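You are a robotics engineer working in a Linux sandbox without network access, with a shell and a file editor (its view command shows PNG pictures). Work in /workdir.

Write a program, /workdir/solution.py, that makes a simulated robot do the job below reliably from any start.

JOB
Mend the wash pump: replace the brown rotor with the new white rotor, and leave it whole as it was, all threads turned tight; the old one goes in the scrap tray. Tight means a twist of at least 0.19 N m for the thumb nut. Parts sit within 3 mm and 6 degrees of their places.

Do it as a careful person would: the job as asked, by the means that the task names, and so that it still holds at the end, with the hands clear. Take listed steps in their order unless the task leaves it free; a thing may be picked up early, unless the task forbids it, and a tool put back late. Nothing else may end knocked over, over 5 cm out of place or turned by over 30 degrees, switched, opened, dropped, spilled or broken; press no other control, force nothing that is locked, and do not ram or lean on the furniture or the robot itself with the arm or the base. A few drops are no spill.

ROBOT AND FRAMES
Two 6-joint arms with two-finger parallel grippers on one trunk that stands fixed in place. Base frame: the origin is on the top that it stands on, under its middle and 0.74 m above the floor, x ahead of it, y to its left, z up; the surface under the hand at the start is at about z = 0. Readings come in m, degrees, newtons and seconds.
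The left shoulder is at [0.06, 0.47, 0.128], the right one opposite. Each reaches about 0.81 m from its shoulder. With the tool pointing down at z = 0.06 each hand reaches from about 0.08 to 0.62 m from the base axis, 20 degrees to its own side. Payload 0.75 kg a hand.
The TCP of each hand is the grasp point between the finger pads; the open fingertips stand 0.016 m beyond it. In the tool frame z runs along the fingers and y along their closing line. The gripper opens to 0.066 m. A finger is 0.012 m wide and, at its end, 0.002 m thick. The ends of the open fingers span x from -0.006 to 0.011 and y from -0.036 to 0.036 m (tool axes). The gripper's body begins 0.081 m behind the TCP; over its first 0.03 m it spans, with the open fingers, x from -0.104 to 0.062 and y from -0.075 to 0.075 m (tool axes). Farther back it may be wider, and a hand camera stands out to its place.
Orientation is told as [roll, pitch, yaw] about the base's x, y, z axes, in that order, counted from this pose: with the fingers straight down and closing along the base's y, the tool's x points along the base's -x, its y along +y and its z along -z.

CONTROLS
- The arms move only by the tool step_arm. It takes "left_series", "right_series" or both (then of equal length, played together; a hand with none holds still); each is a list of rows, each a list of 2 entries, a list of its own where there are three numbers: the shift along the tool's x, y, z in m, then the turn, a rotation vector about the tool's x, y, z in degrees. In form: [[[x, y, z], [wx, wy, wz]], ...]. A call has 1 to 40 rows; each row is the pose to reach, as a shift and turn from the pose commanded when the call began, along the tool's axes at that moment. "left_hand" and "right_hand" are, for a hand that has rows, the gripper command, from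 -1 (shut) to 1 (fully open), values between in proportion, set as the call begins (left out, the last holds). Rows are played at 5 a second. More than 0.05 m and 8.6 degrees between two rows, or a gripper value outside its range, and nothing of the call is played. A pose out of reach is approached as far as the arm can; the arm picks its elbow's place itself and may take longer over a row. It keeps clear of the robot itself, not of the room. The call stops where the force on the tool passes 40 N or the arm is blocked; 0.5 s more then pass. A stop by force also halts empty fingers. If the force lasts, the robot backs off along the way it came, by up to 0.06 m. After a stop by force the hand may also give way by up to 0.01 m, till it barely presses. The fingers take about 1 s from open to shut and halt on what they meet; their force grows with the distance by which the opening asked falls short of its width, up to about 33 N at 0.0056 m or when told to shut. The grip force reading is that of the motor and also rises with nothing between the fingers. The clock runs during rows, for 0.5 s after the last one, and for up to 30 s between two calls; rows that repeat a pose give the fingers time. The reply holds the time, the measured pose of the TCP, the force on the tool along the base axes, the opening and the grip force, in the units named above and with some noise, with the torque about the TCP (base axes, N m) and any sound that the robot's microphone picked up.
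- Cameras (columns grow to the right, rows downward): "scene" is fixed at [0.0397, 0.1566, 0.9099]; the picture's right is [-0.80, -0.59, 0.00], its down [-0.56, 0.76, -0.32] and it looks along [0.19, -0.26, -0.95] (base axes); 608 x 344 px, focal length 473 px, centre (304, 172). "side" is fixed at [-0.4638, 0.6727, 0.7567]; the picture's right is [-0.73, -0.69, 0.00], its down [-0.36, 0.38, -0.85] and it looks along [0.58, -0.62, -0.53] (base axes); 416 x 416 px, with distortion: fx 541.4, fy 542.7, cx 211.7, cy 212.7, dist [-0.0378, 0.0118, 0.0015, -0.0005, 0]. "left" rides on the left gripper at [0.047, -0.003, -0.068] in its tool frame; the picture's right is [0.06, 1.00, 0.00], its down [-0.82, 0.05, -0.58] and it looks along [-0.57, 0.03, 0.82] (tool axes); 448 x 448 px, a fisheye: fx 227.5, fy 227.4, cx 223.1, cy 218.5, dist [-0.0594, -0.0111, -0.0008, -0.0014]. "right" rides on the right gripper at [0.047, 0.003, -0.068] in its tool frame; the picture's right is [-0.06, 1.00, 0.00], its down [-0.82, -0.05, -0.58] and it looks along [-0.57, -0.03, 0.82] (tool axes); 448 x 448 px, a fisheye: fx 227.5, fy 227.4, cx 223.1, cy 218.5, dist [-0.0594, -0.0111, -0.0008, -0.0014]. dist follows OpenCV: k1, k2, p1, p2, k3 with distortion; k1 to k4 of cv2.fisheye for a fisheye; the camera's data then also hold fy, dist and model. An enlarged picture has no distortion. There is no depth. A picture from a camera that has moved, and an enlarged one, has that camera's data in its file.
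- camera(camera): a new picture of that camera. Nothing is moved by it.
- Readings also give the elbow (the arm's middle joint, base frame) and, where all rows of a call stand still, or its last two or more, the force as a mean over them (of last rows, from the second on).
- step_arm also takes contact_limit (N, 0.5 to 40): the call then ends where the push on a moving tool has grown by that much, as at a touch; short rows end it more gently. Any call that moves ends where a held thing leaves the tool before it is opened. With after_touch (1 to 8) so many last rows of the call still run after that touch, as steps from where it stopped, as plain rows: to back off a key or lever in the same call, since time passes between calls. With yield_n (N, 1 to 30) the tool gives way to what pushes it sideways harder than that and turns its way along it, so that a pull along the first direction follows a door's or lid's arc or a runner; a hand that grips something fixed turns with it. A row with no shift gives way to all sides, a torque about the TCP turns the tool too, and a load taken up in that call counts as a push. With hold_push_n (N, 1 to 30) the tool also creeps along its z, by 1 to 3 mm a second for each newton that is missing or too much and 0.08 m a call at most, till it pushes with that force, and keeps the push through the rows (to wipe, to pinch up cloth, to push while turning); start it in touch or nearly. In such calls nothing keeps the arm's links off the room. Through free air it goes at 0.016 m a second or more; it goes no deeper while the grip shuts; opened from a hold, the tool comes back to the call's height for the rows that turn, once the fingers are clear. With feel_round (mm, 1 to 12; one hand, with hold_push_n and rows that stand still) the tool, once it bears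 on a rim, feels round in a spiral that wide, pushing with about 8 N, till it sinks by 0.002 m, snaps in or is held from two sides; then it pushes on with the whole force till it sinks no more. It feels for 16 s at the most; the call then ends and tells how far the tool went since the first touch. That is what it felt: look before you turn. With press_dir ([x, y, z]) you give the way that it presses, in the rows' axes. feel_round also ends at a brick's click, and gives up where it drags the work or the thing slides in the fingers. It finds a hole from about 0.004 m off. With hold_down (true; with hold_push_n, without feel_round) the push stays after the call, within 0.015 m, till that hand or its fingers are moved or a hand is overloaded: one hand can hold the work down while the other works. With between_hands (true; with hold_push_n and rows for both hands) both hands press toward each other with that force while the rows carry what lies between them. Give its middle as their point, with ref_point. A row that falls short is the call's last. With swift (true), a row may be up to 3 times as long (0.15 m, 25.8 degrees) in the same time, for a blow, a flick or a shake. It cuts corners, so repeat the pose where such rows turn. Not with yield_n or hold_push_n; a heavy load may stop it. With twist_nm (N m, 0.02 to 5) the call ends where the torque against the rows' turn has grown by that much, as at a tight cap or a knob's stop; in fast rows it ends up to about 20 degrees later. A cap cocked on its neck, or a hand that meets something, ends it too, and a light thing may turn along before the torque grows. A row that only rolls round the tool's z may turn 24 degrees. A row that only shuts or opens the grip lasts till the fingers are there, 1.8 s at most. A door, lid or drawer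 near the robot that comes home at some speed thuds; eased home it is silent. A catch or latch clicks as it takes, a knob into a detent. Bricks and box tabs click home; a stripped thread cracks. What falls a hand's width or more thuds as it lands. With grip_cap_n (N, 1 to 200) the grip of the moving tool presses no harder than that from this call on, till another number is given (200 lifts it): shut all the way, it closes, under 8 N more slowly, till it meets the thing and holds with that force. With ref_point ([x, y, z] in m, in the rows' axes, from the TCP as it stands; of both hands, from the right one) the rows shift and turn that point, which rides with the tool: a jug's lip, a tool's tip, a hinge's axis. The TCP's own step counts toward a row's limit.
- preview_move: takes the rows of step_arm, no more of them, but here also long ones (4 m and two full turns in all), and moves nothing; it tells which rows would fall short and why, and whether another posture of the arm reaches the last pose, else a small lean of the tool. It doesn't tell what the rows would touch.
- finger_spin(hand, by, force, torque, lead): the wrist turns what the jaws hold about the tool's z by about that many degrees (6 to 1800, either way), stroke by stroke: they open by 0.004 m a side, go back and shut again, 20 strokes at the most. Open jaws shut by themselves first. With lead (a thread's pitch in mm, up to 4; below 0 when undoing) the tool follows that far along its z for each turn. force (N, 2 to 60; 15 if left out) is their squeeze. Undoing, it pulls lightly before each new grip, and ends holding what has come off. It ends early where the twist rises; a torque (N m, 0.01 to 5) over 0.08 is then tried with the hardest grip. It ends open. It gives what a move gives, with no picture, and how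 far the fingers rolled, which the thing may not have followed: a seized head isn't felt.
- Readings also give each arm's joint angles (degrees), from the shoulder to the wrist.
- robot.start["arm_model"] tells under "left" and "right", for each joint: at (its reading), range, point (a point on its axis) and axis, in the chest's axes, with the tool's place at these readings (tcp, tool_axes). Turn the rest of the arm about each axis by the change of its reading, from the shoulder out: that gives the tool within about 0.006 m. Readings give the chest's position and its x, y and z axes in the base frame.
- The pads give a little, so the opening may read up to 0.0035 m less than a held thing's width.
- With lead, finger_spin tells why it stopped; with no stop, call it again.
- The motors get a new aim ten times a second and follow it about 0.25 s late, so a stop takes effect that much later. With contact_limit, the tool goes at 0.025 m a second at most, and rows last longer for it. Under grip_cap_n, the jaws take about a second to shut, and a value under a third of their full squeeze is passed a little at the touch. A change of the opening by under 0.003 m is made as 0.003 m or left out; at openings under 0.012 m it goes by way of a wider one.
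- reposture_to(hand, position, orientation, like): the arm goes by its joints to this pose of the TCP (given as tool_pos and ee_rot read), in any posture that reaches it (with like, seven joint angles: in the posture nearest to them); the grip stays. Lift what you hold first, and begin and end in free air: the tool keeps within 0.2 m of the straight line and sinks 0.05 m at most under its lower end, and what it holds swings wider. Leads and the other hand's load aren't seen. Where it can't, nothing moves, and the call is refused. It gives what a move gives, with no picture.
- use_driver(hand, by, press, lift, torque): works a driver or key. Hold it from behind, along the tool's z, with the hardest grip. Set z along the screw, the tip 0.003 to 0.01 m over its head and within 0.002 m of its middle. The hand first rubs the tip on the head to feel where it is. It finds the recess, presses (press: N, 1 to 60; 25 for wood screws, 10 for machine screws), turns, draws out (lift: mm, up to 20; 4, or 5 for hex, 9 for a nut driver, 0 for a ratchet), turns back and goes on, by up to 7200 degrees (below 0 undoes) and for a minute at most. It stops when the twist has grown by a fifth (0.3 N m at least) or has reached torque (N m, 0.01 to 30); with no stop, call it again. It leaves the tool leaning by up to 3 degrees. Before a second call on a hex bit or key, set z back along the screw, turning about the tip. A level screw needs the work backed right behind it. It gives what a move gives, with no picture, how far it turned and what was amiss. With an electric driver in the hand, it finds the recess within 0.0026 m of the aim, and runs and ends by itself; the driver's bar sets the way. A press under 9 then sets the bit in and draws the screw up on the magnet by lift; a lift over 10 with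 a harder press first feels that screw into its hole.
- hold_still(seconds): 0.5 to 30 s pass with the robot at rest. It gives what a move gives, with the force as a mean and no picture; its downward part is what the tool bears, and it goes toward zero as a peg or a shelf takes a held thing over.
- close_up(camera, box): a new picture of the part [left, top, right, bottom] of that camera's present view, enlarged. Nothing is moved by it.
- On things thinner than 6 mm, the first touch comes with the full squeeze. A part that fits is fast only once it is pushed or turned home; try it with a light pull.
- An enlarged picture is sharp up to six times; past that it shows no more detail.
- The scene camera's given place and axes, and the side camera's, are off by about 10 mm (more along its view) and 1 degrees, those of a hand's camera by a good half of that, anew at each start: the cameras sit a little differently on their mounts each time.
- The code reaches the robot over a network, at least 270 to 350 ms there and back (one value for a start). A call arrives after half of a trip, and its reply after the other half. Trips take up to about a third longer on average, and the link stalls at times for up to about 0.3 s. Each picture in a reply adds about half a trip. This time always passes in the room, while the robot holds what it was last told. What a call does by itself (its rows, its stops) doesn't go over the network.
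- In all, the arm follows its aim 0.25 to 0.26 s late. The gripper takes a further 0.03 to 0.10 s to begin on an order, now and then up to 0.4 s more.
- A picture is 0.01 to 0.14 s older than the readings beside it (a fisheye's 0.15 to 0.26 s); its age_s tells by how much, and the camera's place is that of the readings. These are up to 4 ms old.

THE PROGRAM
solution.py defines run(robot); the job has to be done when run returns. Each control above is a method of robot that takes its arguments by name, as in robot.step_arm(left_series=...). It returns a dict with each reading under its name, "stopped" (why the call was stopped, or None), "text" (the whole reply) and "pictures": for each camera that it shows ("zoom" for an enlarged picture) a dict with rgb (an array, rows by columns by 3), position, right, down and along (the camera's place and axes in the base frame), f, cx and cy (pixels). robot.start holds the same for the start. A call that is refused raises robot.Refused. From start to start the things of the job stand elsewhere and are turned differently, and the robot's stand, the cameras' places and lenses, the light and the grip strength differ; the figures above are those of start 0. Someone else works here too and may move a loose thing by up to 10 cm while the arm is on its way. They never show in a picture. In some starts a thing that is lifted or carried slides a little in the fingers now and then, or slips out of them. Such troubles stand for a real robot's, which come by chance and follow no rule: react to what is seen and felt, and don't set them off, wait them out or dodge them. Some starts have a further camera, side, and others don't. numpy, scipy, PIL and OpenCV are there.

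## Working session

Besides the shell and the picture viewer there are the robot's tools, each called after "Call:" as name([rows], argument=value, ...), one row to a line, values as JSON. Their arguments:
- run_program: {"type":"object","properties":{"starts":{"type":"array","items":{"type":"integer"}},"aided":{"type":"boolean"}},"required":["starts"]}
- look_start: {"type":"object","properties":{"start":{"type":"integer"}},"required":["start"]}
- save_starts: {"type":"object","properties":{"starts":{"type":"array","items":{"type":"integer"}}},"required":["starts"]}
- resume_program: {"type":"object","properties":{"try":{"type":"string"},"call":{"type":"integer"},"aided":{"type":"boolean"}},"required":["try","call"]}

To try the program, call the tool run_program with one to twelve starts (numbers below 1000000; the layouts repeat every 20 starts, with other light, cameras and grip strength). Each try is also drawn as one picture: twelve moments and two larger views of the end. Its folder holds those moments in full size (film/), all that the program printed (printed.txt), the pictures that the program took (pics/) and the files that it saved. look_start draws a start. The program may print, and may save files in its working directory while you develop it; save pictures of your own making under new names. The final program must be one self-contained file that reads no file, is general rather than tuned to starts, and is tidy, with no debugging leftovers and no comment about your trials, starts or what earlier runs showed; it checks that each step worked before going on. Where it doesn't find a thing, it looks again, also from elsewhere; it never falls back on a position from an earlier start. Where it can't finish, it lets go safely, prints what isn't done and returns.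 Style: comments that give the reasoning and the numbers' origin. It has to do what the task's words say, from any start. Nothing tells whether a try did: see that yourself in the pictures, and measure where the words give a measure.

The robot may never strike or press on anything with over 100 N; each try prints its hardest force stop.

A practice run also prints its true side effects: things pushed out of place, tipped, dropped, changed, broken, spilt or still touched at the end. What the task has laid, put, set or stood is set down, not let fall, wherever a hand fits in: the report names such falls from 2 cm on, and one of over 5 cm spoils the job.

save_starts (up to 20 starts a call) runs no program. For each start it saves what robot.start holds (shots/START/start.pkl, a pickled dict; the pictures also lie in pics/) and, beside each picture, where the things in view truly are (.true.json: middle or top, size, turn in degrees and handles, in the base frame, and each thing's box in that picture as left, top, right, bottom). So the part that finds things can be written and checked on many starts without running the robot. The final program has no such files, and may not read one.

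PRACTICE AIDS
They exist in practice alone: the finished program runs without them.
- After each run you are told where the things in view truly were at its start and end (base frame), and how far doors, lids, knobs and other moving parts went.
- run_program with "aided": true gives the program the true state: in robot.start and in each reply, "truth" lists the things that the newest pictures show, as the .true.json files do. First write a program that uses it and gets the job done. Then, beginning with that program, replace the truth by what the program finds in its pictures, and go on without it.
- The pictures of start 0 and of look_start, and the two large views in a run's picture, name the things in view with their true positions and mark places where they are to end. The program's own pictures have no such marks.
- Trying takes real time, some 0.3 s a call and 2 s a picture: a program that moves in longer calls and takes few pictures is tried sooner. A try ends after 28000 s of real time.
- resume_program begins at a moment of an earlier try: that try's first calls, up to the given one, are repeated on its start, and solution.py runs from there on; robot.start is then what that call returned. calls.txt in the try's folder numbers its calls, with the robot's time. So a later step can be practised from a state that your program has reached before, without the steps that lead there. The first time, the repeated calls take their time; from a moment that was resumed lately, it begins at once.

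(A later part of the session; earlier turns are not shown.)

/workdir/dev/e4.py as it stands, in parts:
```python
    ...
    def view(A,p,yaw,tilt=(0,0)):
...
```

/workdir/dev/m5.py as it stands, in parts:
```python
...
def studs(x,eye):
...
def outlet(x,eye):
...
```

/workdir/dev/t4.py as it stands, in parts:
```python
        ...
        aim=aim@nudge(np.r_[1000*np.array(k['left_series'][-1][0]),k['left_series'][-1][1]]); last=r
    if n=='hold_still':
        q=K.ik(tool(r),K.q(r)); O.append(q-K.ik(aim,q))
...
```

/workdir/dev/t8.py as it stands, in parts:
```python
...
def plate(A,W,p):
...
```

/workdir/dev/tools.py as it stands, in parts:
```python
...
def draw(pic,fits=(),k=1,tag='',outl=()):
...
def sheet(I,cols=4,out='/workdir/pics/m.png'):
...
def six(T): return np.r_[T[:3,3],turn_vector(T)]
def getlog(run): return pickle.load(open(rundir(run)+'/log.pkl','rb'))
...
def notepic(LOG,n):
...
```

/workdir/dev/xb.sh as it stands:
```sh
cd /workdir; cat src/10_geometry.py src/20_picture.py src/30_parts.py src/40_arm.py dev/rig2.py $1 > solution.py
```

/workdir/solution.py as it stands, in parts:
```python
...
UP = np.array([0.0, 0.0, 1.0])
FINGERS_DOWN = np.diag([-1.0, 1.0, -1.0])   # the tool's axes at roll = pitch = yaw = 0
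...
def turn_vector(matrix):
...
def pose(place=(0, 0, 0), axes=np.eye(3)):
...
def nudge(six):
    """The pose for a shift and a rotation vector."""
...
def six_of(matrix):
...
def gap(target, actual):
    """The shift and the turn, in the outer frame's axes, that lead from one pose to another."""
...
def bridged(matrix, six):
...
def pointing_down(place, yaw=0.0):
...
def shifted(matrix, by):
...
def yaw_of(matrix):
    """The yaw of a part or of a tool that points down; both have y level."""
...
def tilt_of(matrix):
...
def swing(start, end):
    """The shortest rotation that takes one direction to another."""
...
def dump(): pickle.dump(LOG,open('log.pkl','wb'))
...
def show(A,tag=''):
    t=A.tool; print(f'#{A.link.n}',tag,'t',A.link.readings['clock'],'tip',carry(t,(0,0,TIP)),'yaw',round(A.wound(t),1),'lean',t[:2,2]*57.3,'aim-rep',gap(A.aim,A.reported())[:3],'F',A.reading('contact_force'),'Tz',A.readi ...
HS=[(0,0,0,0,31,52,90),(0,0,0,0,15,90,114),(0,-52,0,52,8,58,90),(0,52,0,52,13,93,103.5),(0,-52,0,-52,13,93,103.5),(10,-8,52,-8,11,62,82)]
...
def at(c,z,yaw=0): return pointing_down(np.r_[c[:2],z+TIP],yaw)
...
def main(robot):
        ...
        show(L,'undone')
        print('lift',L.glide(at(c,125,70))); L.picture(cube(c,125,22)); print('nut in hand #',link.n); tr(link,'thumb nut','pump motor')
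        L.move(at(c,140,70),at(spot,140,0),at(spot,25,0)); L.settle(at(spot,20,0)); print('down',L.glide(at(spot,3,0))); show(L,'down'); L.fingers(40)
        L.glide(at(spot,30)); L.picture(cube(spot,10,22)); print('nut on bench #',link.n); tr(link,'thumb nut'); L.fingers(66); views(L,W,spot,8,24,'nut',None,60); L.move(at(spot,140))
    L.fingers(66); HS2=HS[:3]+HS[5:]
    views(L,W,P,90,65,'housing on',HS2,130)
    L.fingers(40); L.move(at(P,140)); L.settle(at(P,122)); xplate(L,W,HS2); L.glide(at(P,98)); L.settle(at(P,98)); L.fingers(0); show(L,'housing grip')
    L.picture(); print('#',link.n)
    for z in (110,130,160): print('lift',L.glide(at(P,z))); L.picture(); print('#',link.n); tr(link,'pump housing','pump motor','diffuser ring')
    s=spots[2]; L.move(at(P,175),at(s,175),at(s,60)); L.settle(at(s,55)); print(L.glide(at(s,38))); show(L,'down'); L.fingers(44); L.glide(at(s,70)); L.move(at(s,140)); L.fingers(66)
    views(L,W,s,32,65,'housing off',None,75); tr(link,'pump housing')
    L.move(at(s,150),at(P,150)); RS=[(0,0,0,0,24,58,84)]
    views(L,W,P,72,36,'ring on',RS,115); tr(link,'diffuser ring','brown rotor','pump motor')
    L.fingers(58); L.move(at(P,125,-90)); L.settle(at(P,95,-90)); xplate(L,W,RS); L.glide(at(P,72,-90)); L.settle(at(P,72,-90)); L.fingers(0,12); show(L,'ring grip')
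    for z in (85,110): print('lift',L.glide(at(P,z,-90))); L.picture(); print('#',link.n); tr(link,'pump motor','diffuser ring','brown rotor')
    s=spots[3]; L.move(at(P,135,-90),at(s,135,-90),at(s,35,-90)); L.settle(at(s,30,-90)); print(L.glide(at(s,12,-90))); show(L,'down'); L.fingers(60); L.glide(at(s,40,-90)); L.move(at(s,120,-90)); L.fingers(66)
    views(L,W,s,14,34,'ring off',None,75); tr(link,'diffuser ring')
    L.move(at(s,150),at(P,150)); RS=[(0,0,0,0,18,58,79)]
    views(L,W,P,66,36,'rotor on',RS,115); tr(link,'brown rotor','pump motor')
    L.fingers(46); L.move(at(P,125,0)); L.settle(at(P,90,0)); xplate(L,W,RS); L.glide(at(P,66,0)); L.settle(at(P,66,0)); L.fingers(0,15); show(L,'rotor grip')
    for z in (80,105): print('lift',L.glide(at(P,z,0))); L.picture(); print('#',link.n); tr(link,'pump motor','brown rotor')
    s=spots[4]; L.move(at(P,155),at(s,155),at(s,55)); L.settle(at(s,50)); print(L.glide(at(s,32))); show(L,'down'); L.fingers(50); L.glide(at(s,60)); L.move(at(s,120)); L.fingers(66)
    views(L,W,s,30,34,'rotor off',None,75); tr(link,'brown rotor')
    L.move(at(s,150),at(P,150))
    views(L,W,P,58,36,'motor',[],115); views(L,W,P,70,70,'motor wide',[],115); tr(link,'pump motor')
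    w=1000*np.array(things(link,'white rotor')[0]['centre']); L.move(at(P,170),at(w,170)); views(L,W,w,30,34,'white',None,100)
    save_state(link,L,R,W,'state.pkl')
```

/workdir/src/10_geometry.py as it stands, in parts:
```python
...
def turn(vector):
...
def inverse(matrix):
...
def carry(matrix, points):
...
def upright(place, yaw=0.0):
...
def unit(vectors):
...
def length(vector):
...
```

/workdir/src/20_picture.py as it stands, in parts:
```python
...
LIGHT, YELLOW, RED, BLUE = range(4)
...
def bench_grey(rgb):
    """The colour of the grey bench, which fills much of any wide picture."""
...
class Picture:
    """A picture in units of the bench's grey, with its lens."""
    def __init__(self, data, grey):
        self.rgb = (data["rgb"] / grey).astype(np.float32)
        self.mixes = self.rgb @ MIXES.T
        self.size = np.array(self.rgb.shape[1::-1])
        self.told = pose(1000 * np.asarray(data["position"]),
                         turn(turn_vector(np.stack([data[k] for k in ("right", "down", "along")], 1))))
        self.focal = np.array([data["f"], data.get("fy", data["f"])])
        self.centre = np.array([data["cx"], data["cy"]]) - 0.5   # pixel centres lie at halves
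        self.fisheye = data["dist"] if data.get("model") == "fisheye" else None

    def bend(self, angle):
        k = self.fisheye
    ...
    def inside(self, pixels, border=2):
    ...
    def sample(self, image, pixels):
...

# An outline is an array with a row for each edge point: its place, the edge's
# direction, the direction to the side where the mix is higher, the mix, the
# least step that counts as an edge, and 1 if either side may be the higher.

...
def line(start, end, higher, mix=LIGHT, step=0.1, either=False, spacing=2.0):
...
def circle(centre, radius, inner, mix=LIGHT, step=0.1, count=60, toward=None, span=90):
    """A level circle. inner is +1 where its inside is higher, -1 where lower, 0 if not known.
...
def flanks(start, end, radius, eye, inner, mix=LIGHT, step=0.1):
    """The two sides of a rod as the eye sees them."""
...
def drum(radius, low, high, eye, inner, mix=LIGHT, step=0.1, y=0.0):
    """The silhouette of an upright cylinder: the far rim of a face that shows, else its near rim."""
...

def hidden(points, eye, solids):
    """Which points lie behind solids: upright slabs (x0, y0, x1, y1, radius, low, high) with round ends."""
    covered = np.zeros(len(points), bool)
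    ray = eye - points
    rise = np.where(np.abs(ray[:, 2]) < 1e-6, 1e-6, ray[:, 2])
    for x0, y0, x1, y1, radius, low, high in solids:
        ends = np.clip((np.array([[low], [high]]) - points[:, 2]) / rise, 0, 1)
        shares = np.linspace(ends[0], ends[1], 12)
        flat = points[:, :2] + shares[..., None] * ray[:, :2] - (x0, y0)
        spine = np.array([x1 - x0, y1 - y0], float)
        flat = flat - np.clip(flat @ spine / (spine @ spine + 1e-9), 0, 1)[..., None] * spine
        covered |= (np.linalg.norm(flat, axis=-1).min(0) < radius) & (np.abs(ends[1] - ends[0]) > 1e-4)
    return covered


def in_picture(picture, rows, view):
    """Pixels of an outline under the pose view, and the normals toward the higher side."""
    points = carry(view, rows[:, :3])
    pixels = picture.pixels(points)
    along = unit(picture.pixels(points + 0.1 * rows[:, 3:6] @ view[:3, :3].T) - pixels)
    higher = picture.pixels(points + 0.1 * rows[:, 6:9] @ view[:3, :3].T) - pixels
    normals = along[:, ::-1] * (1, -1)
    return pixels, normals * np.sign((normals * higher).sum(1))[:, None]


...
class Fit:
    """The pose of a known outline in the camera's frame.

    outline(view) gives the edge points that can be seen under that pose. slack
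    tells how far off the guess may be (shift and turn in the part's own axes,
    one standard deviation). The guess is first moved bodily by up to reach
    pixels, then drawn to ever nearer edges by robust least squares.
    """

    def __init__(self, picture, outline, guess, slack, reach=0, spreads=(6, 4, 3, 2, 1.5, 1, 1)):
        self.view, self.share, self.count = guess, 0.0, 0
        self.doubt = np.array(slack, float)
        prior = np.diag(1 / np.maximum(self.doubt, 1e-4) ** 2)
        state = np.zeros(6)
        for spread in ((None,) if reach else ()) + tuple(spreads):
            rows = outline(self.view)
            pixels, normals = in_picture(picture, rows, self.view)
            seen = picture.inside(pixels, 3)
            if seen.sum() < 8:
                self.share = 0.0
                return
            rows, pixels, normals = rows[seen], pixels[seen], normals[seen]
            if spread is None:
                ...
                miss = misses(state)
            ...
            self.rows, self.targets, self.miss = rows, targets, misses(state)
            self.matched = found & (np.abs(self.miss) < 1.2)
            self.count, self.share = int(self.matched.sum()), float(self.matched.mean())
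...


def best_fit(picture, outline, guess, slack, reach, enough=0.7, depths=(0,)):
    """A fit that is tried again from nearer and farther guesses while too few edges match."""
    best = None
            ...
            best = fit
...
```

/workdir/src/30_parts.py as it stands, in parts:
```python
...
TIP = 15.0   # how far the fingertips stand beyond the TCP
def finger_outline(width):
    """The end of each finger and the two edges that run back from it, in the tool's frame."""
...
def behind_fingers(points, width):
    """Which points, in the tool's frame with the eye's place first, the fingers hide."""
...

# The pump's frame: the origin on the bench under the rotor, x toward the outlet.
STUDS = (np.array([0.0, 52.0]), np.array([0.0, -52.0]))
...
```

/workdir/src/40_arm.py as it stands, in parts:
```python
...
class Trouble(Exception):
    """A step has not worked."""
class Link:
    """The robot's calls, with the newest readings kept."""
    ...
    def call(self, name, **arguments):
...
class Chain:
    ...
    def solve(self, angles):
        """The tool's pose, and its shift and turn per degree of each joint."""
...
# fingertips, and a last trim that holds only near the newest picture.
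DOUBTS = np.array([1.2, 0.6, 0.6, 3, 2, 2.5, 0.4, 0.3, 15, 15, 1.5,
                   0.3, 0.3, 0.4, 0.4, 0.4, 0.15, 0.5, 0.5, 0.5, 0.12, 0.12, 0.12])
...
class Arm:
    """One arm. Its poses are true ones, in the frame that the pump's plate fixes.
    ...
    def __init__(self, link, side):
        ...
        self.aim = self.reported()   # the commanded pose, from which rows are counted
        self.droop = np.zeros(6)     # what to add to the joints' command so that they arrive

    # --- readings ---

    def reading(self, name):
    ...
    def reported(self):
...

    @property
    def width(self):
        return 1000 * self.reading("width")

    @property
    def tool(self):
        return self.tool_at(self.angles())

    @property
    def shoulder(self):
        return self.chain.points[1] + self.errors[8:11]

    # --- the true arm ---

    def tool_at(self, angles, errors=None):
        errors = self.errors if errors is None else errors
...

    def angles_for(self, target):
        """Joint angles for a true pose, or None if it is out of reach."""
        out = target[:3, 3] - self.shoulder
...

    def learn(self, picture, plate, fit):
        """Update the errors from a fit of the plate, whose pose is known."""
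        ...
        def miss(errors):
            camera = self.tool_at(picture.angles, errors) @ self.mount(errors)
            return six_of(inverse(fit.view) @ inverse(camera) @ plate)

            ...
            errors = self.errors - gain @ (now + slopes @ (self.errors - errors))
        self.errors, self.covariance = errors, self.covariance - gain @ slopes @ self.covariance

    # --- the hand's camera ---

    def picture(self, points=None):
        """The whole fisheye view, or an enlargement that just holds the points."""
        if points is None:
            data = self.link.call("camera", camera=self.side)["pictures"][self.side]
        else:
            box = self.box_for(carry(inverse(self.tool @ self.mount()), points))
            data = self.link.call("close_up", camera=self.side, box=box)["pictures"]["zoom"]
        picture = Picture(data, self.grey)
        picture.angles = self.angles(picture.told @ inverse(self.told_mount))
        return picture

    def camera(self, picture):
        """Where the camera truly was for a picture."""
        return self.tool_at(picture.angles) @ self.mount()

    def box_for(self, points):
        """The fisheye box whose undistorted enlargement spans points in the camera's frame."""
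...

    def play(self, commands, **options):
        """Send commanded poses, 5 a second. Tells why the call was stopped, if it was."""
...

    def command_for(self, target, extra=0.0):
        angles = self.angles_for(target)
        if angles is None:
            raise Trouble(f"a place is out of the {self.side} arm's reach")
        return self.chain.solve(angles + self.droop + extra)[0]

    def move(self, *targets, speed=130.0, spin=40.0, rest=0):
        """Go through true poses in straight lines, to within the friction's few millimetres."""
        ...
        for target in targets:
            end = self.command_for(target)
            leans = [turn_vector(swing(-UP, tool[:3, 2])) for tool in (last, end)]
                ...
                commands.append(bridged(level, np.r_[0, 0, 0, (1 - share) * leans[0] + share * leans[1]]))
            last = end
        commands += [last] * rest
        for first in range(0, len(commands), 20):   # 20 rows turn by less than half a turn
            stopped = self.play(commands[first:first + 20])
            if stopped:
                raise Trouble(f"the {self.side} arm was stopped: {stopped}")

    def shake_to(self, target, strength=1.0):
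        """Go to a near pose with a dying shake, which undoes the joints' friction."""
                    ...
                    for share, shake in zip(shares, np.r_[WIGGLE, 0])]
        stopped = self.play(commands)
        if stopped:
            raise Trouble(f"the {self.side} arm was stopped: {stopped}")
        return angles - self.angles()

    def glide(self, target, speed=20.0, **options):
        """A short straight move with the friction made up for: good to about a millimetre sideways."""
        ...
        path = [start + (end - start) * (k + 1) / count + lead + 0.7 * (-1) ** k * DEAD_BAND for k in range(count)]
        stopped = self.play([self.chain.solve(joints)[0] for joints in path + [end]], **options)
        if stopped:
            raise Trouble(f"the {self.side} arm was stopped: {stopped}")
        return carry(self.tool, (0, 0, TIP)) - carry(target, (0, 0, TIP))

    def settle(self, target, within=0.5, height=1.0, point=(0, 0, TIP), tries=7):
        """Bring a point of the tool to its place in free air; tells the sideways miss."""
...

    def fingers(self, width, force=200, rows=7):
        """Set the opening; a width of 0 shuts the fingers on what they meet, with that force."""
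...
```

```bash
cd /workdir; python - <<'E'
s=open('src/20_picture.py').read()
s=s.replace('''        self.fisheye = data["dist"] if data.get("model") == "fisheye" else None
''','''        self.fisheye = data["dist"] if data.get("model") == "fisheye" else None
        self.pose = self.told   # where the camera truly was, as far as that is known
''')
s=s.replace('''

# An outline is an array''','''
    def read(self, image, points):
        """An image's values at points of the room, and which of these are in view."""
        pixels = self.pixels(carry(inverse(self.pose), points))
        return self.sample(image, pixels), self.inside(pixels)

    def tint(self, name):
        """1 where the picture has a colour, else 0. Hues are taken relative to brightness."""
        light, _, red, blue = np.moveaxis(cv2.GaussianBlur(self.mixes, (0, 0), 0.6), -1, 0)
        warm, red = -blue / (light + 0.03), red / (light + 0.03)
        return {"yellow": (warm > 0.7) & (red < 0.6 * warm),    # brass, the label and the tray: warm 1.2
                "red": (red > 0.45) & (red > 0.6 * warm),       # the motor's coil: red 0.8
                "tan": (warm > 0.3) & (warm < 0.9) & (red < 0.6 * warm),
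                "blue": warm < -0.35,
                "white": (light > 1.2) & (np.abs(warm) < 0.25),
                "black": (light < 0.45) & (np.abs(warm) < 0.4),
                "grey": (light > 0.5) & (light < 1.3) & (np.abs(warm) < 0.2) & (np.abs(red) < 0.12)
                }[name].astype(np.float32)


# An outline is an array''')
s=s.replace('''def in_picture(''','''def distances(points, solids):
    """How far points lie outside solids."""
    least = np.full(len(points), np.inf)
    for x0, y0, x1, y1, radius, low, high in solids:
        flat, spine = points[:, :2] - (x0, y0), np.array([x1 - x0, y1 - y0], float)
        flat = flat - np.clip(flat @ spine / (spine @ spine + 1e-9), 0, 1)[:, None] * spine
        outside = np.stack([np.linalg.norm(flat, axis=1) - radius, np.maximum(low - points[:, 2], points[:, 2] - high)])
        least = np.minimum(least, np.linalg.norm(np.maximum(outside, 0), axis=0) + np.minimum(outside.max(0), 0))
    return least


def in_picture(''')
open('src/20_picture.py','w').write(s)

s=open('src/30_parts.py').read()
a=s.index("# The pump's frame")
s=s[:a]+'''def hand_points(width):
    """Points all over the fingers, the camera and the gripper's body, in the tool's frame."""
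    points = []
    for back in np.arange(0, 96, 6):
        inner, outer = width / 2 + 0.1 * back, min(width / 2 + 2.5 + 0.43 * back, 75)
        points += [(x, side * y, TIP - back) for side in (-1, 1) for y in (inner, (inner + outer) / 2, outer)
                   for x in np.linspace(-2 - 0.36 * back, 8.3 + 0.2 * back, 3)]
    points += [(x, y, z) for x in (32, 47, 64) for y in (-15, 0, 15) for z in (-60, -72)]
    points += [(x, y, -81) for x in np.linspace(-104, 62, 15) for y in np.linspace(-75, 75, 13)]
    points += [(x, y, z) for x in np.linspace(-104, 70, 6) for y in np.linspace(-75, 75, 6) for z in (-111, -150)]
    return np.array(points)


class Thing:
    """Something with known edges and a known bulk, and the pose at which it was last seen."""

    solids = []

    def __init__(self, name, pose=None):
        self.name, self.pose = name, pose

    def edges(self, eye):
        raise NotImplementedError

    def outline(self, eye):
        rows = self.edges(eye)
        cores = [(*spine, radius - 0.8, low + 0.8, high - 0.8) for *spine, radius, low, high in self.solids]
        return rows[~hidden(rows[:, :3], eye, cores)]

    def skin(self, margin=0.0):
        """Points round the rims of the solids."""
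        round_about = circle((0, 0, 0), 1, 1, count=16)[:, :3]
        return np.vstack([(x, y, z) + (radius + margin) * round_about for x0, y0, x1, y1, radius, low, high in self.solids
                          for x, y in {(x0, y0), (x1, y1)} for z in (low, high)])


class Plate(Thing):
    """The fixed plate with its cradle. The origin is on the bench under the rotor, x toward the outlet."""

    solids = [(-66, y, 66, y, 9, 0, 8) for y in np.linspace(-66, 66, 12)] + [(-28, y, 28, y, 9, 0, 26) for y in (-36, 36)]

    def outline(self, eye):
        """The yellow label, the four screws and the black cradle."""
        rows = [line((-73.2, -50, 8), (-73.2, 50, 8), (1, 0, 0), YELLOW, 0.25),
                line((-61.1, -50, 8), (-61.1, 50, 8), (-1, 0, 0), YELLOW, 0.25)]
        for side in (-1, 1):
            rows.append(line((-72, 50 * side, 8), (-63, 50 * side, 8), (0, -side, 0), YELLOW, 0.25, spacing=1))
            z = 8 if side * eye[1] > 44.6 else 26   # the foot of a wall that faces the eye, else its top
            rows.append(line((-36, 44.6 * side, z), (36, 44.6 * side, z), (0, side, 0), LIGHT, 0.15))
            for end in (-1, 1):
                rows.append(circle((66 * end, 66 * side, 8.5), 4.05, -1, LIGHT, 0.08, 24))
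                z = 8 if end * eye[0] > 36.6 else 26
                rows.append(line((36.6 * end, 32 * side, z), (36.6 * end, 44 * side, z), (end, 0, 0), LIGHT, 0.15, spacing=1))
        return np.vstack(rows)


STUDS = (52.0, -52.0)   # their y on the motor


class Motor(Thing):
    """The motor, which lies loose in the cradle with about 0.6 mm of play. Its frame is like the plate's."""

    solids = ([(0, 0, 0, 0, 31, 44, 58), (0, -52, 0, 52, 10, 52, 58), (0, 0, 0, 0, 18.2, 58, 63),
               (-40, -10, -40, 10, 10.5, 12, 42), (-25, -10, -25, 10, 10.5, 12, 42), (-60, -7, -60, 7, 4, 28, 32)]
              + [(0, y, 0, y, 3, 58, 102) for y in STUDS])

    def edges(self, eye):
        """The red seal, the sides of the red coil, and the studs."""
        rows = [circle((0, 0, 58), 27.63, 1, RED, 0.1, 70), circle((0, 0, 58), 24.97, -1, RED, 0.1, 70)]
        for y in STUDS:
            side = np.sign(y)
            if side * eye[1] < 17:
                rows.append(line((-46, 20.7 * side, 38.6), (-26, 20.7 * side, 38.6), (0, -side, 0), RED, 0.1, spacing=1))
            rows.append(flanks((0, y, 60), (0, y, 90), 2.85, eye, 0, LIGHT, 0.04))
        return np.vstack(rows)


class Stud(Thing):
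    """The bright end of a stud, where it stands out of the black housing; the origin is in its tip."""

    solids = [(0, 0, 0, 0, 3, -12, 0)]

    def outline(self, eye):
        return np.vstack([flanks((0, 0, -11), (0, 0, -6), 2.95, eye, 1), flanks((0, 0, -6), (0, 0, -1), 2.95, eye, 1),
                          circle((0, 0, -0.6), 2.9, 1, count=36, toward=-eye, span=80)])


class Part(Thing):
    """A part that comes off. Its frame has the origin in its foot and z up its axis.

    radius and height are those of the round body that the fingers take, waist is
    where their tips go, seat is the foot's height in the pump, and entry tells how
    far above its seat the part first meets what guides it.
    """

    symmetry = 0      # the least spin after which it looks the same; 0 for any
    squeeze = 25.0
    grip = None       # while it is held: its pose in the tool's frame

    def refined(self, picture, view):
        return view


class Nut(Part):
    tint, radius, height, waist, seat, entry = "yellow", 12.2, 14, 6.5, 96, 6
    solids = [(0, 0, 0, 0, 12.2, 3, 14), (0, 0, 0, 0, 7, 0, 3)]

    def edges(self, eye):
        rows = [drum(12.2, 3.4, 13.5, eye, 1, YELLOW, 0.12)]
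        if not 0 < eye[2] < 14:
            rows.append(circle((0, 0, 14 * (eye[2] > 0)), 3.2, -1, LIGHT, 0.03, 30))
        if eye[2] < 3:
            rows.append(drum(7, 0, 3, eye, 0, LIGHT, 0.03))
        return np.vstack(rows)


class Ring(Part):
    tint, radius, height, waist, seat, entry = "blue", 23.0, 25, 14, 58, 20
    solids = [(0, 0, 0, 0, 23, 0, 25)]
    symmetry = 60

    def edges(self, eye):
        rows = [drum(22.95, 0.2, 24.5, eye, 1, BLUE, 0.1)]
        if eye[2] > 25:
            rows.append(circle((0, 0, 25), 8.85, -1, LIGHT, 0.05, 50, eye, 100))
        elif eye[2] < 0:
            rows.append(circle((0, 0, 0), 19, -1, LIGHT, 0.05, 80, eye, 100))
        return np.vstack(rows)

    def refined(self, picture, view):
        """The spin, from the six dark windows in its wall; they are 19 degrees wide."""
        eye = inverse(view)[:3, 3]
        if length(eye[:2]) < 35:
            return view
        angles = np.degrees(np.arctan2(eye[1], eye[0])) + np.arange(-45, 45.1, 0.5)
        wall = np.array([[turn([0, 0, angle]) @ (23, 0, z) for z in (11, 13.5, 16)] for angle in angles])
        shade = picture.sample(picture.mixes, picture.pixels(carry(view, wall)))[..., LIGHT].mean(1)
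        rise = np.gradient(cv2.GaussianBlur(shade, (0, 0), 1.5).ravel())
        spins = np.arange(-30, 30, 0.5)
        off = (angles - spins[:, None]) % 60 - 30   # from the nearest window's middle
        votes = (np.exp(-(off - 9.5) ** 2 / 2) - np.exp(-(off + 9.5) ** 2 / 2)) @ rise
        return view @ upright((0, 0, 0), spins[np.argmax(votes)])


class Rotor(Part):
    radius, height, waist, seat, entry = 17.0, 46, 37, 32, 31
    solids = [(0, 0, 0, 0, 17, 32, 46), (0, 0, 0, 0, 9.5, 0, 32)]

    def __init__(self, name, tint):
        super().__init__(name)
        self.tint = tint

    def edges(self, eye):
        mix = LIGHT if self.tint == "white" else YELLOW
        rows = [drum(9.5, 0, 31, eye, -1, LIGHT, 0.08)]
        for z, shows in ((45.8, eye[2] > 46), (32.2, eye[2] < 32)):
            rows.append(circle((0, 0, z), 17, 1, mix, 0.04, 64, None if shows else eye, 60))
        if eye[2] > 46:
            rows.append(circle((0, 0, 45.8), 7.4, -1, LIGHT, 0.08, 44, eye, 120))
        return np.vstack(rows)


class Housing(Part):
    tint, radius, height, waist, seat, entry = "black", 14.6, 56, 41, 58, 44
    solids = [(0, 0, 0, 0, 28.75, 0, 32), (0, 0, 0, 0, 14.9, 32, 56), (0, -52, 0, 52, 2, 0, 30),
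              (20, -8.7, 52, -8.7, 9, 8, 25)] + [(0, y, 0, y, 8, 0, 32) for y in STUDS]
    symmetry = 360
    squeeze = 200.0

    def edges(self, eye):
        rows = np.vstack([drum(28.75, 0, 32, eye, -1), drum(14.85, 33, 55.5, eye, -1),
                          flanks((30, -8.7, 16.5), (52, -8.7, 16.5), 8.9, eye, -1)]
                         + [drum(8, 0, 31.8, eye, -1, y=y) for y in STUDS])
        # Black on black shows no edge, so leave out what has the housing itself behind it.
        cores = [(*spine, radius - 0.8, low + 0.8, high - 0.8) for *spine, radius, low, high in self.solids]
        return rows[~hidden(rows[:, :3], eye, cores, beyond=True)]


'''
open('src/30_parts.py','w').write(s)

s=open('src/20_picture.py').read()
s=s.replace('''def hidden(points, eye, solids):
    """Which points lie behind solids: upright slabs (x0, y0, x1, y1, radius, low, high) with round ends."""
    covered = np.zeros(len(points), bool)
    ray = eye - points
''','''def hidden(points, eye, solids, beyond=False):
    """Which points lie behind solids, or with beyond, in front of them.

    Solids are upright slabs with round ends: (x0, y0, x1, y1, radius, low, high).
    """
    covered = np.zeros(len(points), bool)
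    ray = 130 * unit(points - eye if beyond else eye - points)   # no part of the pump is farther from another
''')
s=s.replace("shares = np.linspace(ends[0], ends[1], 12)","shares = np.linspace(ends[0], ends[1], 16)")
open('src/20_picture.py','w').write(s)
E
cat > dev/m6.py <<'E'
exec(open('/workdir/dev/tools.py').read())
import time
def tryfit(p,part,guess,slack,others=(),reach=0):
    mount=p.note['mount']; w=p.note['width']
    def outl(v):
        eye=inverse(v)[:3,3]; r=part.outline(eye); P=np.vstack([eye,r[:,:3]]); keep=~behind_fingers(carry(mount@v,P),w)
        for o in others:
            Q=carry(inverse(o.pose)@p.camera@v,P); keep&=~hidden(Q[1:],Q[0],o.solids)
        return r[keep]
    t=time.time(); f=best_fit(p,outl,inverse(p.camera)@guess,slack,reach,0.8); f.view=part.refined(p,f.view) if hasattr(part,'refined') else f.view
    print(f'{part.name:8s} {p.n} share {f.share:.2f} n {f.count:3d}',six(p.camera@f.view),f.doubt[:3],f'{time.time()-t:.2f}s'); return f
if __name__=='__main__':
    LOG=getlog('/workdir/runs/012_start12'); I=[]
    S=[4,4,3,1,1,3]
    for part,ns,g in ((Nut('nut'),[88,92,94],(151,180,0)),(Housing('housing'),[217,221,223],(272,290,0)),(Ring('ring'),[275,279,281],(261,170,0)),(Rotor('brown','tan'),[341,345,347],(151,299,0)),(Motor('motor'),[378,384,387],(220,30,0)),(Stud('stud'),[170,176,179],(220,82,102))):
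        for n in ns:
            p=notepic(LOG,n); f=tryfit(p,part,upright(g),S if part.name!='stud' else [1,1,.3,.1,.1,.1],reach=20); I.append(draw(p,[f],k=0.7,tag=n))
    sheet(I,6)
E
python dev/m6.py
```

```text
nut      88 share 0.64 n  59 [149.35 179.81   2.32   0.15  -0.3    0.  ] [0.1  0.09 0.32] 0.11s
nut      92 share 0.59 n  54 [149.88 178.87  -0.31  -0.84   0.47  -0.  ] [0.08 0.17 0.31] 0.09s
nut      94 share 0.62 n  57 [149.42 179.92   1.03   0.29  -0.49  -0.  ] [0.22 0.09 0.34] 0.08s
housing  217 share 0.81 n 181 [271.3  289.08  -0.37  -0.1   -0.52   0.48] [0.09 0.07 0.16] 0.08s
housing  221 share 0.70 n 184 [270.92 288.63  -0.14   0.28   0.03   0.43] [0.1  0.11 0.18] 0.25s
housing  223 share 0.83 n 168 [271.24 289.16  -0.52  -0.02  -0.07   0.35] [0.09 0.07 0.19] 0.09s
ring     275 share 0.96 n 130 [260.21 169.63   0.15   0.08  -0.23   0.5 ] [0.05 0.07 0.12] 0.04s
ring     279 share 1.00 n 137 [260.37 168.91   0.11  -0.27   0.01   1.  ] [0.04 0.07 0.11] 0.04s
ring     281 share 0.99 n 136 [260.29 169.54  -0.    -0.04  -0.2    0.5 ] [0.07 0.04 0.11] 0.05s
brown    341 share 0.79 n  91 [150.42 298.29   0.11   0.03  -0.8    0.  ] [0.19 0.24 0.16] 0.11s
brown    345 share 0.74 n 101 [149.8  297.32  -0.53  -0.57   0.09   0.  ] [0.08 0.11 0.22] 0.12s
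brown    347 share 0.74 n 103 [150.83 298.15  -0.82  -0.08  -0.51   0.  ] [0.1  0.08 0.19] 0.12s
motor    378 share 0.95 n 247 [219.41  29.59  -0.    -0.13   0.23   0.4 ] [0.26 0.37 0.23] 0.06s
motor    384 share 0.97 n 221 [219.68  29.74  -0.01   0.13  -0.02   0.54] [0.19 0.46 0.34] 0.05s
motor    387 share 0.95 n 205 [219.4   29.79   0.19   0.02   0.14   0.36] [0.42 0.38 0.27] 0.06s
stud     170 share 0.54 n  15 [219.05  81.52 101.97  -0.     0.     0.  ] [0.38 0.53 0.3 ] 0.04s
stud     176 share 0.86 n  24 [219.26  81.53 102.04   0.     0.    -0.  ] [0.1  0.14 0.3 ] 0.04s
stud     179 share 0.00 n   0 [220.  82. 102.   0.   0.   0.] [1.  1.  0.3] 0.00s
```

View /workdir/pics/m.png

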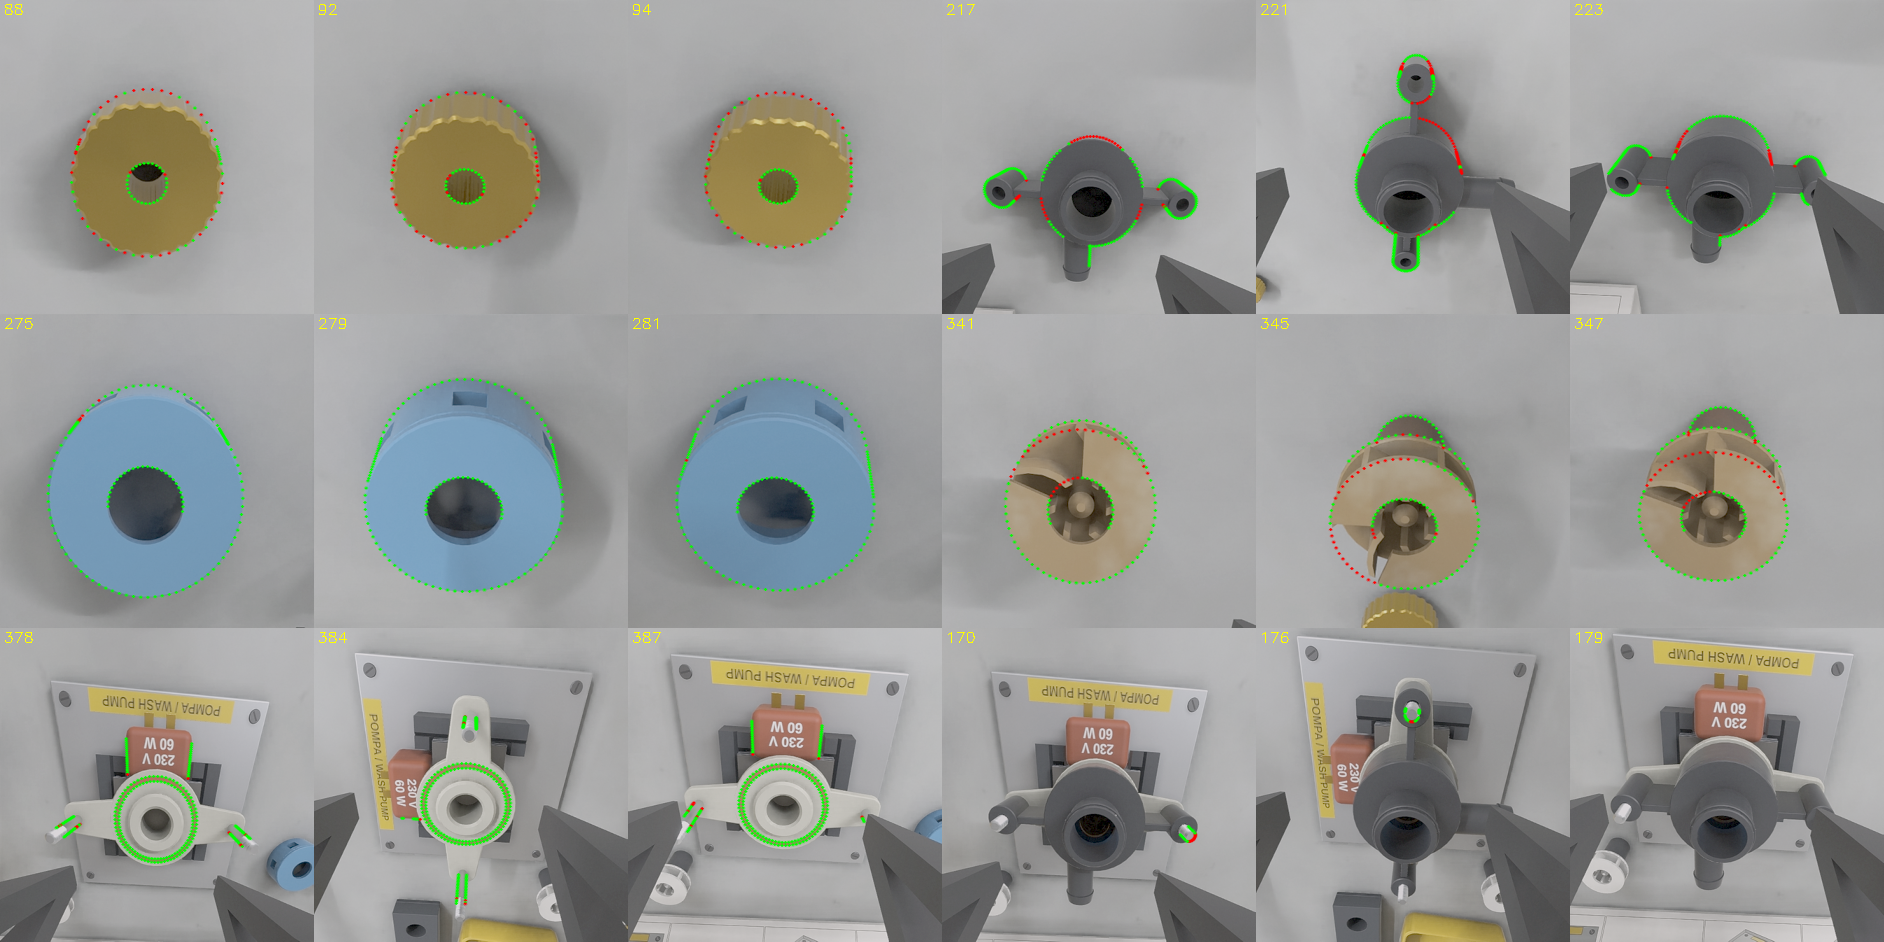

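```bash
cd /workdir; python - <<'E'
s=open('src/20_picture.py').read()
s=s.replace('''    pixels, then drawn to ever nearer edges by robust least squares.
    """

    def __init__(self, picture, outline, guess, slack, reach=0, spreads=(6, 4, 3, 2, 1.5, 1, 1)):
        self.view, self.share, self.count = guess, 0.0, 0
''','''    pixels, then drawn to ever nearer edges by robust least squares. The true
    edges may stray from the outline by rough millimetres, as a knurl does.
    """

    def __init__(self, picture, outline, guess, slack, reach, rough):
        self.view, self.share, self.count = guess, 0.0, 0
        stray = max(1.0, rough * picture.focal[0] / length(guess[:3, 3]))
''')
s=s.replace('''        for spread in ((None,) if reach else ()) + tuple(spreads):
''','''        for spread in ([None, 8] if reach else []) + [max(spread, 1.5 * stray - 0.5) for spread in (6, 4, 3, 2, 1.5, 1, 1)]:
''')
s=s.replace("np.abs(self.miss) < 1.2)","np.abs(self.miss) < 1.2 * stray)")
a=s.index('def best_fit(')
s=s[:a]+'''def best_fit(picture, outline, guess, slack, reach=0, depths=(0,), rough=0.1):
    """A fit that is sought farther afield, and from nearer and farther guesses, while too few edges match."""
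    best = Fit(picture, outline, guess, slack, 0, rough)
    for depth in depths:
        if best.share < 0.8 and (reach or depth):
            fit = Fit(picture, outline, shifted(guess, depth * unit(guess[:3, 3])), slack, reach, rough)
            best = fit if fit.share > best.share else best
    return best
'''
open('src/20_picture.py','w').write(s)

s=open('src/30_parts.py').read()
s=s.replace('''    solids = []

    def __init__''','''    solids = []
    rough = 0.1   # how far its true edges stray from the outline

    def __init__''')
s=s.replace('''    solids = [(0, 0, 0, 0, 12.2, 3, 14), (0, 0, 0, 0, 7, 0, 3)]
''','''    solids = [(0, 0, 0, 0, 12.2, 3, 14), (0, 0, 0, 0, 7, 0, 3)]
    rough = 0.35
''')
s=s.replace('''    def refined(self, picture, view):
        return view


class Nut''','''    @property
    def middle(self):
        return carry(self.pose, (0, 0, self.height / 2))

    @property
    def span(self):
        return np.linalg.norm(self.skin()[:, :2], axis=1).max()

    def hold(self, lean, spin):
        """The tool's pose in the part's frame, leaning about the line along which the fingers close."""
        axes = turn([0, 0, spin]) @ turn([0, -lean, 0]) @ FINGERS_DOWN
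        return pose((0, 0, self.waist + 3), axes) @ pose((0, 0, 3 - TIP))


class Nut''')
s=s.replace('''    def skin(self''','''    def refined(self, picture, view):
        return view

    def skin(self''')
open('src/30_parts.py','w').write(s)

s=open('src/40_arm.py').read()
s=s.replace("DOUBTS = np.array([1.2, 0.6, 0.6, 3, 2, 2.5, 0.4, 0.3, 15, 15, 1.5,","DOUBTS = np.array([2.5, 0.6, 0.6, 3, 2, 2.5, 0.4, 0.3, 25, 25, 1.5,")
s=s.replace('''        self.droop = np.zeros(6)     # what to add to the joints' command so that they arrive
''','''        self.droop = np.zeros(6)     # what to add to the joints' command so that they arrive
        self.held = None
        self.learnt = False
''')
a=s.index('    def angles_for(self, target):\n        """Joint angles for a true'); b=s.index('    def learn(')
s=s[:a]+'''    def outward(self, place):
        """The bearing of a place from the shoulder: at that yaw the wrist is in the middle of its range."""
        return np.degrees(np.arctan2(place[1] - self.shoulder[1], place[0] - self.shoulder[0]))

    def wound(self, tool):
        """A tool's yaw, counted so that it never jumps within the wrist's range."""
        middle = self.outward(tool[:3, 3])
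        return (yaw_of(swing(tool[:3, 2], -UP) @ tool[:3, :3]) - middle + 180) % 360 - 180 + middle

    def angles_for(self, target):
        """Joint angles for a true pose."""
        swung = self.outward(target[:3, 3]) - self.outward(self.chain.home[:3, 3])
        seed = self.chain.at.copy()
        seed[0] += swung / self.chain.axes[0, 2]
        seed[5] += (self.wound(target) - yaw_of(self.chain.home) - swung) / np.sign(self.chain.axes[5, 2])
        angles, miss = self.chain.angles_for(target, seed, self.tool_at)
        if miss > 0.1:
            raise Trouble(f"a place is out of the {self.side} arm's reach")
        return angles

    def reaches(self, target):
        """Whether a pose can be taken with the elbow well bent and every joint off its stops."""
        wrist = length(carry(target, (0, 0, -105)) - self.shoulder)
        if not 170 < wrist < 588 or abs(self.wound(target) - self.outward(target[:3, 3])) > 158:
            return False
        try:
            angles = self.angles_for(target)
        except Trouble:
            return False
        return np.abs(angles[:, None] - self.chain.range).min() > 6

'''+s[b:]
s=s.replace('''        self.errors, self.covariance = errors, self.covariance - gain @ slopes @ self.covariance
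''','''        self.errors, self.covariance = errors, self.covariance - gain @ slopes @ self.covariance
        self.learnt = True
''')
s=s.replace("inverse(fit.view) @ inverse(camera) @ plate)","inverse(fit.view) @ inverse(camera) @ plate.pose)")
a=s.index('    def picture(self'); b=s.index('    def box_for(')
s=s[:a]+'''    def picture(self, points=None):
        """The whole fisheye view, or an enlargement that just holds the points."""
        if points is None:
            data = self.link.call("camera", camera=self.side)["pictures"][self.side]
            self.grey = bench_grey(data["rgb"])
        else:
            box = self.box_for(carry(inverse(self.tool @ self.mount()), points))
            data = self.link.call("close_up", camera=self.side, box=box)["pictures"]["zoom"]
        picture = Picture(data, self.grey)
        picture.angles = self.angles(picture.told @ inverse(self.told_mount))
        picture.pose = self.tool_at(picture.angles) @ self.mount()
        return picture

'''+s[b:]
s=s.replace('''        angles = self.angles_for(target)
        if angles is None:
            raise Trouble(f"a place is out of the {self.side} arm's reach")
''','''        angles = self.angles_for(target)
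''')
s=s.replace('''    def command_for(self, target, extra=0.0):
        angles = self.angles_for(target)
        return self.chain.solve(angles + self.droop + extra)[0]

''','')
s=s.replace("end = self.command_for(target)","end = self.chain.solve(self.angles_for(target) + self.droop)[0]")
a=s.index('    def play('); b=s.index('    def move(')
s=s[:a]+'''    def send(self, rows, **options):
        """Play rows of shift and turn, 5 a second. Tells why the call was stopped, if it was."""
        series = [[(row[:3] / 1000).tolist(), row[3:].tolist()] for row in rows]
        stopped = self.link.call("step_arm", **{f"{self.side}_series": series}, **options)["stopped"]
        self.aim = self.reported() if stopped else self.aim @ nudge(rows[-1])
        if self.held:
            self.held.pose = self.tool @ self.held.grip
        return stopped

    def play(self, commands, **options):
        stopped = self.send([six_of(inverse(self.aim) @ command) for command in commands], **options)
        if stopped:
            raise Trouble(f"the {self.side} arm was stopped: {stopped}")
        if self.held and self.width < 2 * self.held.radius - 8:
            raise Trouble(f"the {self.held.name} has slipped out of the fingers")

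'''+s[b:]
s=s.replace('''            last = end
        commands += [last] * rest
''','''            commands += [end] * rest
            last = end
''').replace("spin=40.0, rest=0","spin=40.0, rest=1")
s=s.replace('''            stopped = self.play(commands[first:first + 20])
            if stopped:
                raise Trouble(f"the {self.side} arm was stopped: {stopped}")
''','''            self.play(commands[first:first + 20])
''')
s=s.replace('''        stopped = self.play(commands)
        if stopped:
            raise Trouble(f"the {self.side} arm was stopped: {stopped}")
''','''        self.play(commands)
''')
s=s.replace('''        stopped = self.play([self.chain.solve(joints)[0] for joints in path + [end]], **options)
        if stopped:
            raise Trouble(f"the {self.side} arm was stopped: {stopped}")
        return carry(self.tool, (0, 0, TIP)) - carry(target, (0, 0, TIP))
''','''        self.play([self.chain.solve(joints)[0] for joints in path + [end]])
''').replace("def glide(self, target, speed=20.0, **options)","def glide(self, target, speed=20.0)")
a=s.index('    def fingers(')
s=s[:a]+'''    def jaws(self, width, force):
        """The arguments that set the opening; 0 shuts the fingers on what they meet, with that force."""
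        return {f"{self.side}_hand": float(np.clip(width / 33 - 1, -1, 1)), "grip_cap_n": force}

    def fingers(self, width, force=200):
        if width == 0 or abs(width - self.width) > 3:
            self.send(np.zeros((8, 6)), **self.jaws(width, force))

    def roll(self, by, width, force=200, rise=0.0, pace=20.0, wait=6, **options):
        """Set the fingers, then turn the wrist alone: counterclockwise from above."""
        angles = np.r_[np.zeros(wait), np.linspace(0, by, int(np.ceil(abs(by) / pace)) + 1)[1:]]
        return self.send([np.array([0, 0, -rise, 0, 0, -angle]) for angle in angles], **self.jaws(width, force), **options)
'''
open('src/40_arm.py','w').write(s)
E
cat > src/50_bench.py <<'E'


# ---------------------------------------------------------------------------
# What stands where on the bench.
# ---------------------------------------------------------------------------

CELL = 4.0
CORNER = np.array([-200.0, -560.0])
GRID = np.dstack([*np.meshgrid(CORNER[0] + CELL * np.arange(230), CORNER[1] + CELL * np.arange(281), indexing="ij"),
                  np.zeros((230, 281))])


def disc(radius):
    size = int(np.ceil(radius / CELL))
    return (np.hypot(*np.mgrid[-size:size + 1, -size:size + 1]) <= radius / CELL).astype(np.uint8)


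def mean_within(image, radius):
    return cv2.filter2D(image, -1, disc(radius) / np.float32(disc(radius).sum()))


def plan_of(picture, tint, height):
    """Where a colour lies, as a plan of the bench, for things at that height."""
    values, seen = picture.read(picture.tint(tint), GRID + height * UP)
    return values * seen


def find_pump(picture):
    """The plate's pose from its colours alone: the red coil with the long yellow label beside it."""
    marks = [("yellow", [(-67, y, 8) for y in np.arange(-46, 47, 4.0)], 1),
             ("yellow", [(-67, y, 8) for y in (-66, -60, 60, 66)] + [(-86, y, 0) for y in (-40, -20, 0, 20, 40)], -1),
             ("red", [(x, y, 42) for x in (-48, -42, -36) for y in (-18, -9, 0, 9, 18)], 1),
             ("red", [(x, y, 42) for x in (-58, -42) for y in (-27, 27)] + [(-62, 0, 42)], -1)]
    places = GRID[mean_within(plan_of(picture, "red", 42), 12) > 0.35] * (1, 1, 0)
    tints = {name: picture.tint(name) for name in ("yellow", "red")}
    yaws = np.arange(-180, 180, 3.0)
    if not len(places):
        return None
    places = places[np.argsort(np.hypot(places[:, 0] - 250, places[:, 1]))[:1500]]
    scores = np.ones((len(yaws), len(places)))
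    for row, yaw in zip(scores, yaws):
        for name, points, sign in marks:
            values, seen = picture.read(tints[name], places[:, None] + (np.array(points) + (42, 0, 0)) @ turn([0, 0, yaw]).T)
            row *= (values * seen).mean(1) if sign > 0 else 1 - (values * seen).mean(1)
    if scores.max() < 0.25:
        return None
    first = np.unravel_index(np.argmax(scores), scores.shape)
    turned = (yaws - yaws[first[0]] + 180) % 360 - 180
    good = (scores > 0.85 * scores.max()) & (np.abs(turned)[:, None] < 15) & (np.linalg.norm(places - places[first[1]], axis=1) < 15)
    rows, columns = np.nonzero(good)
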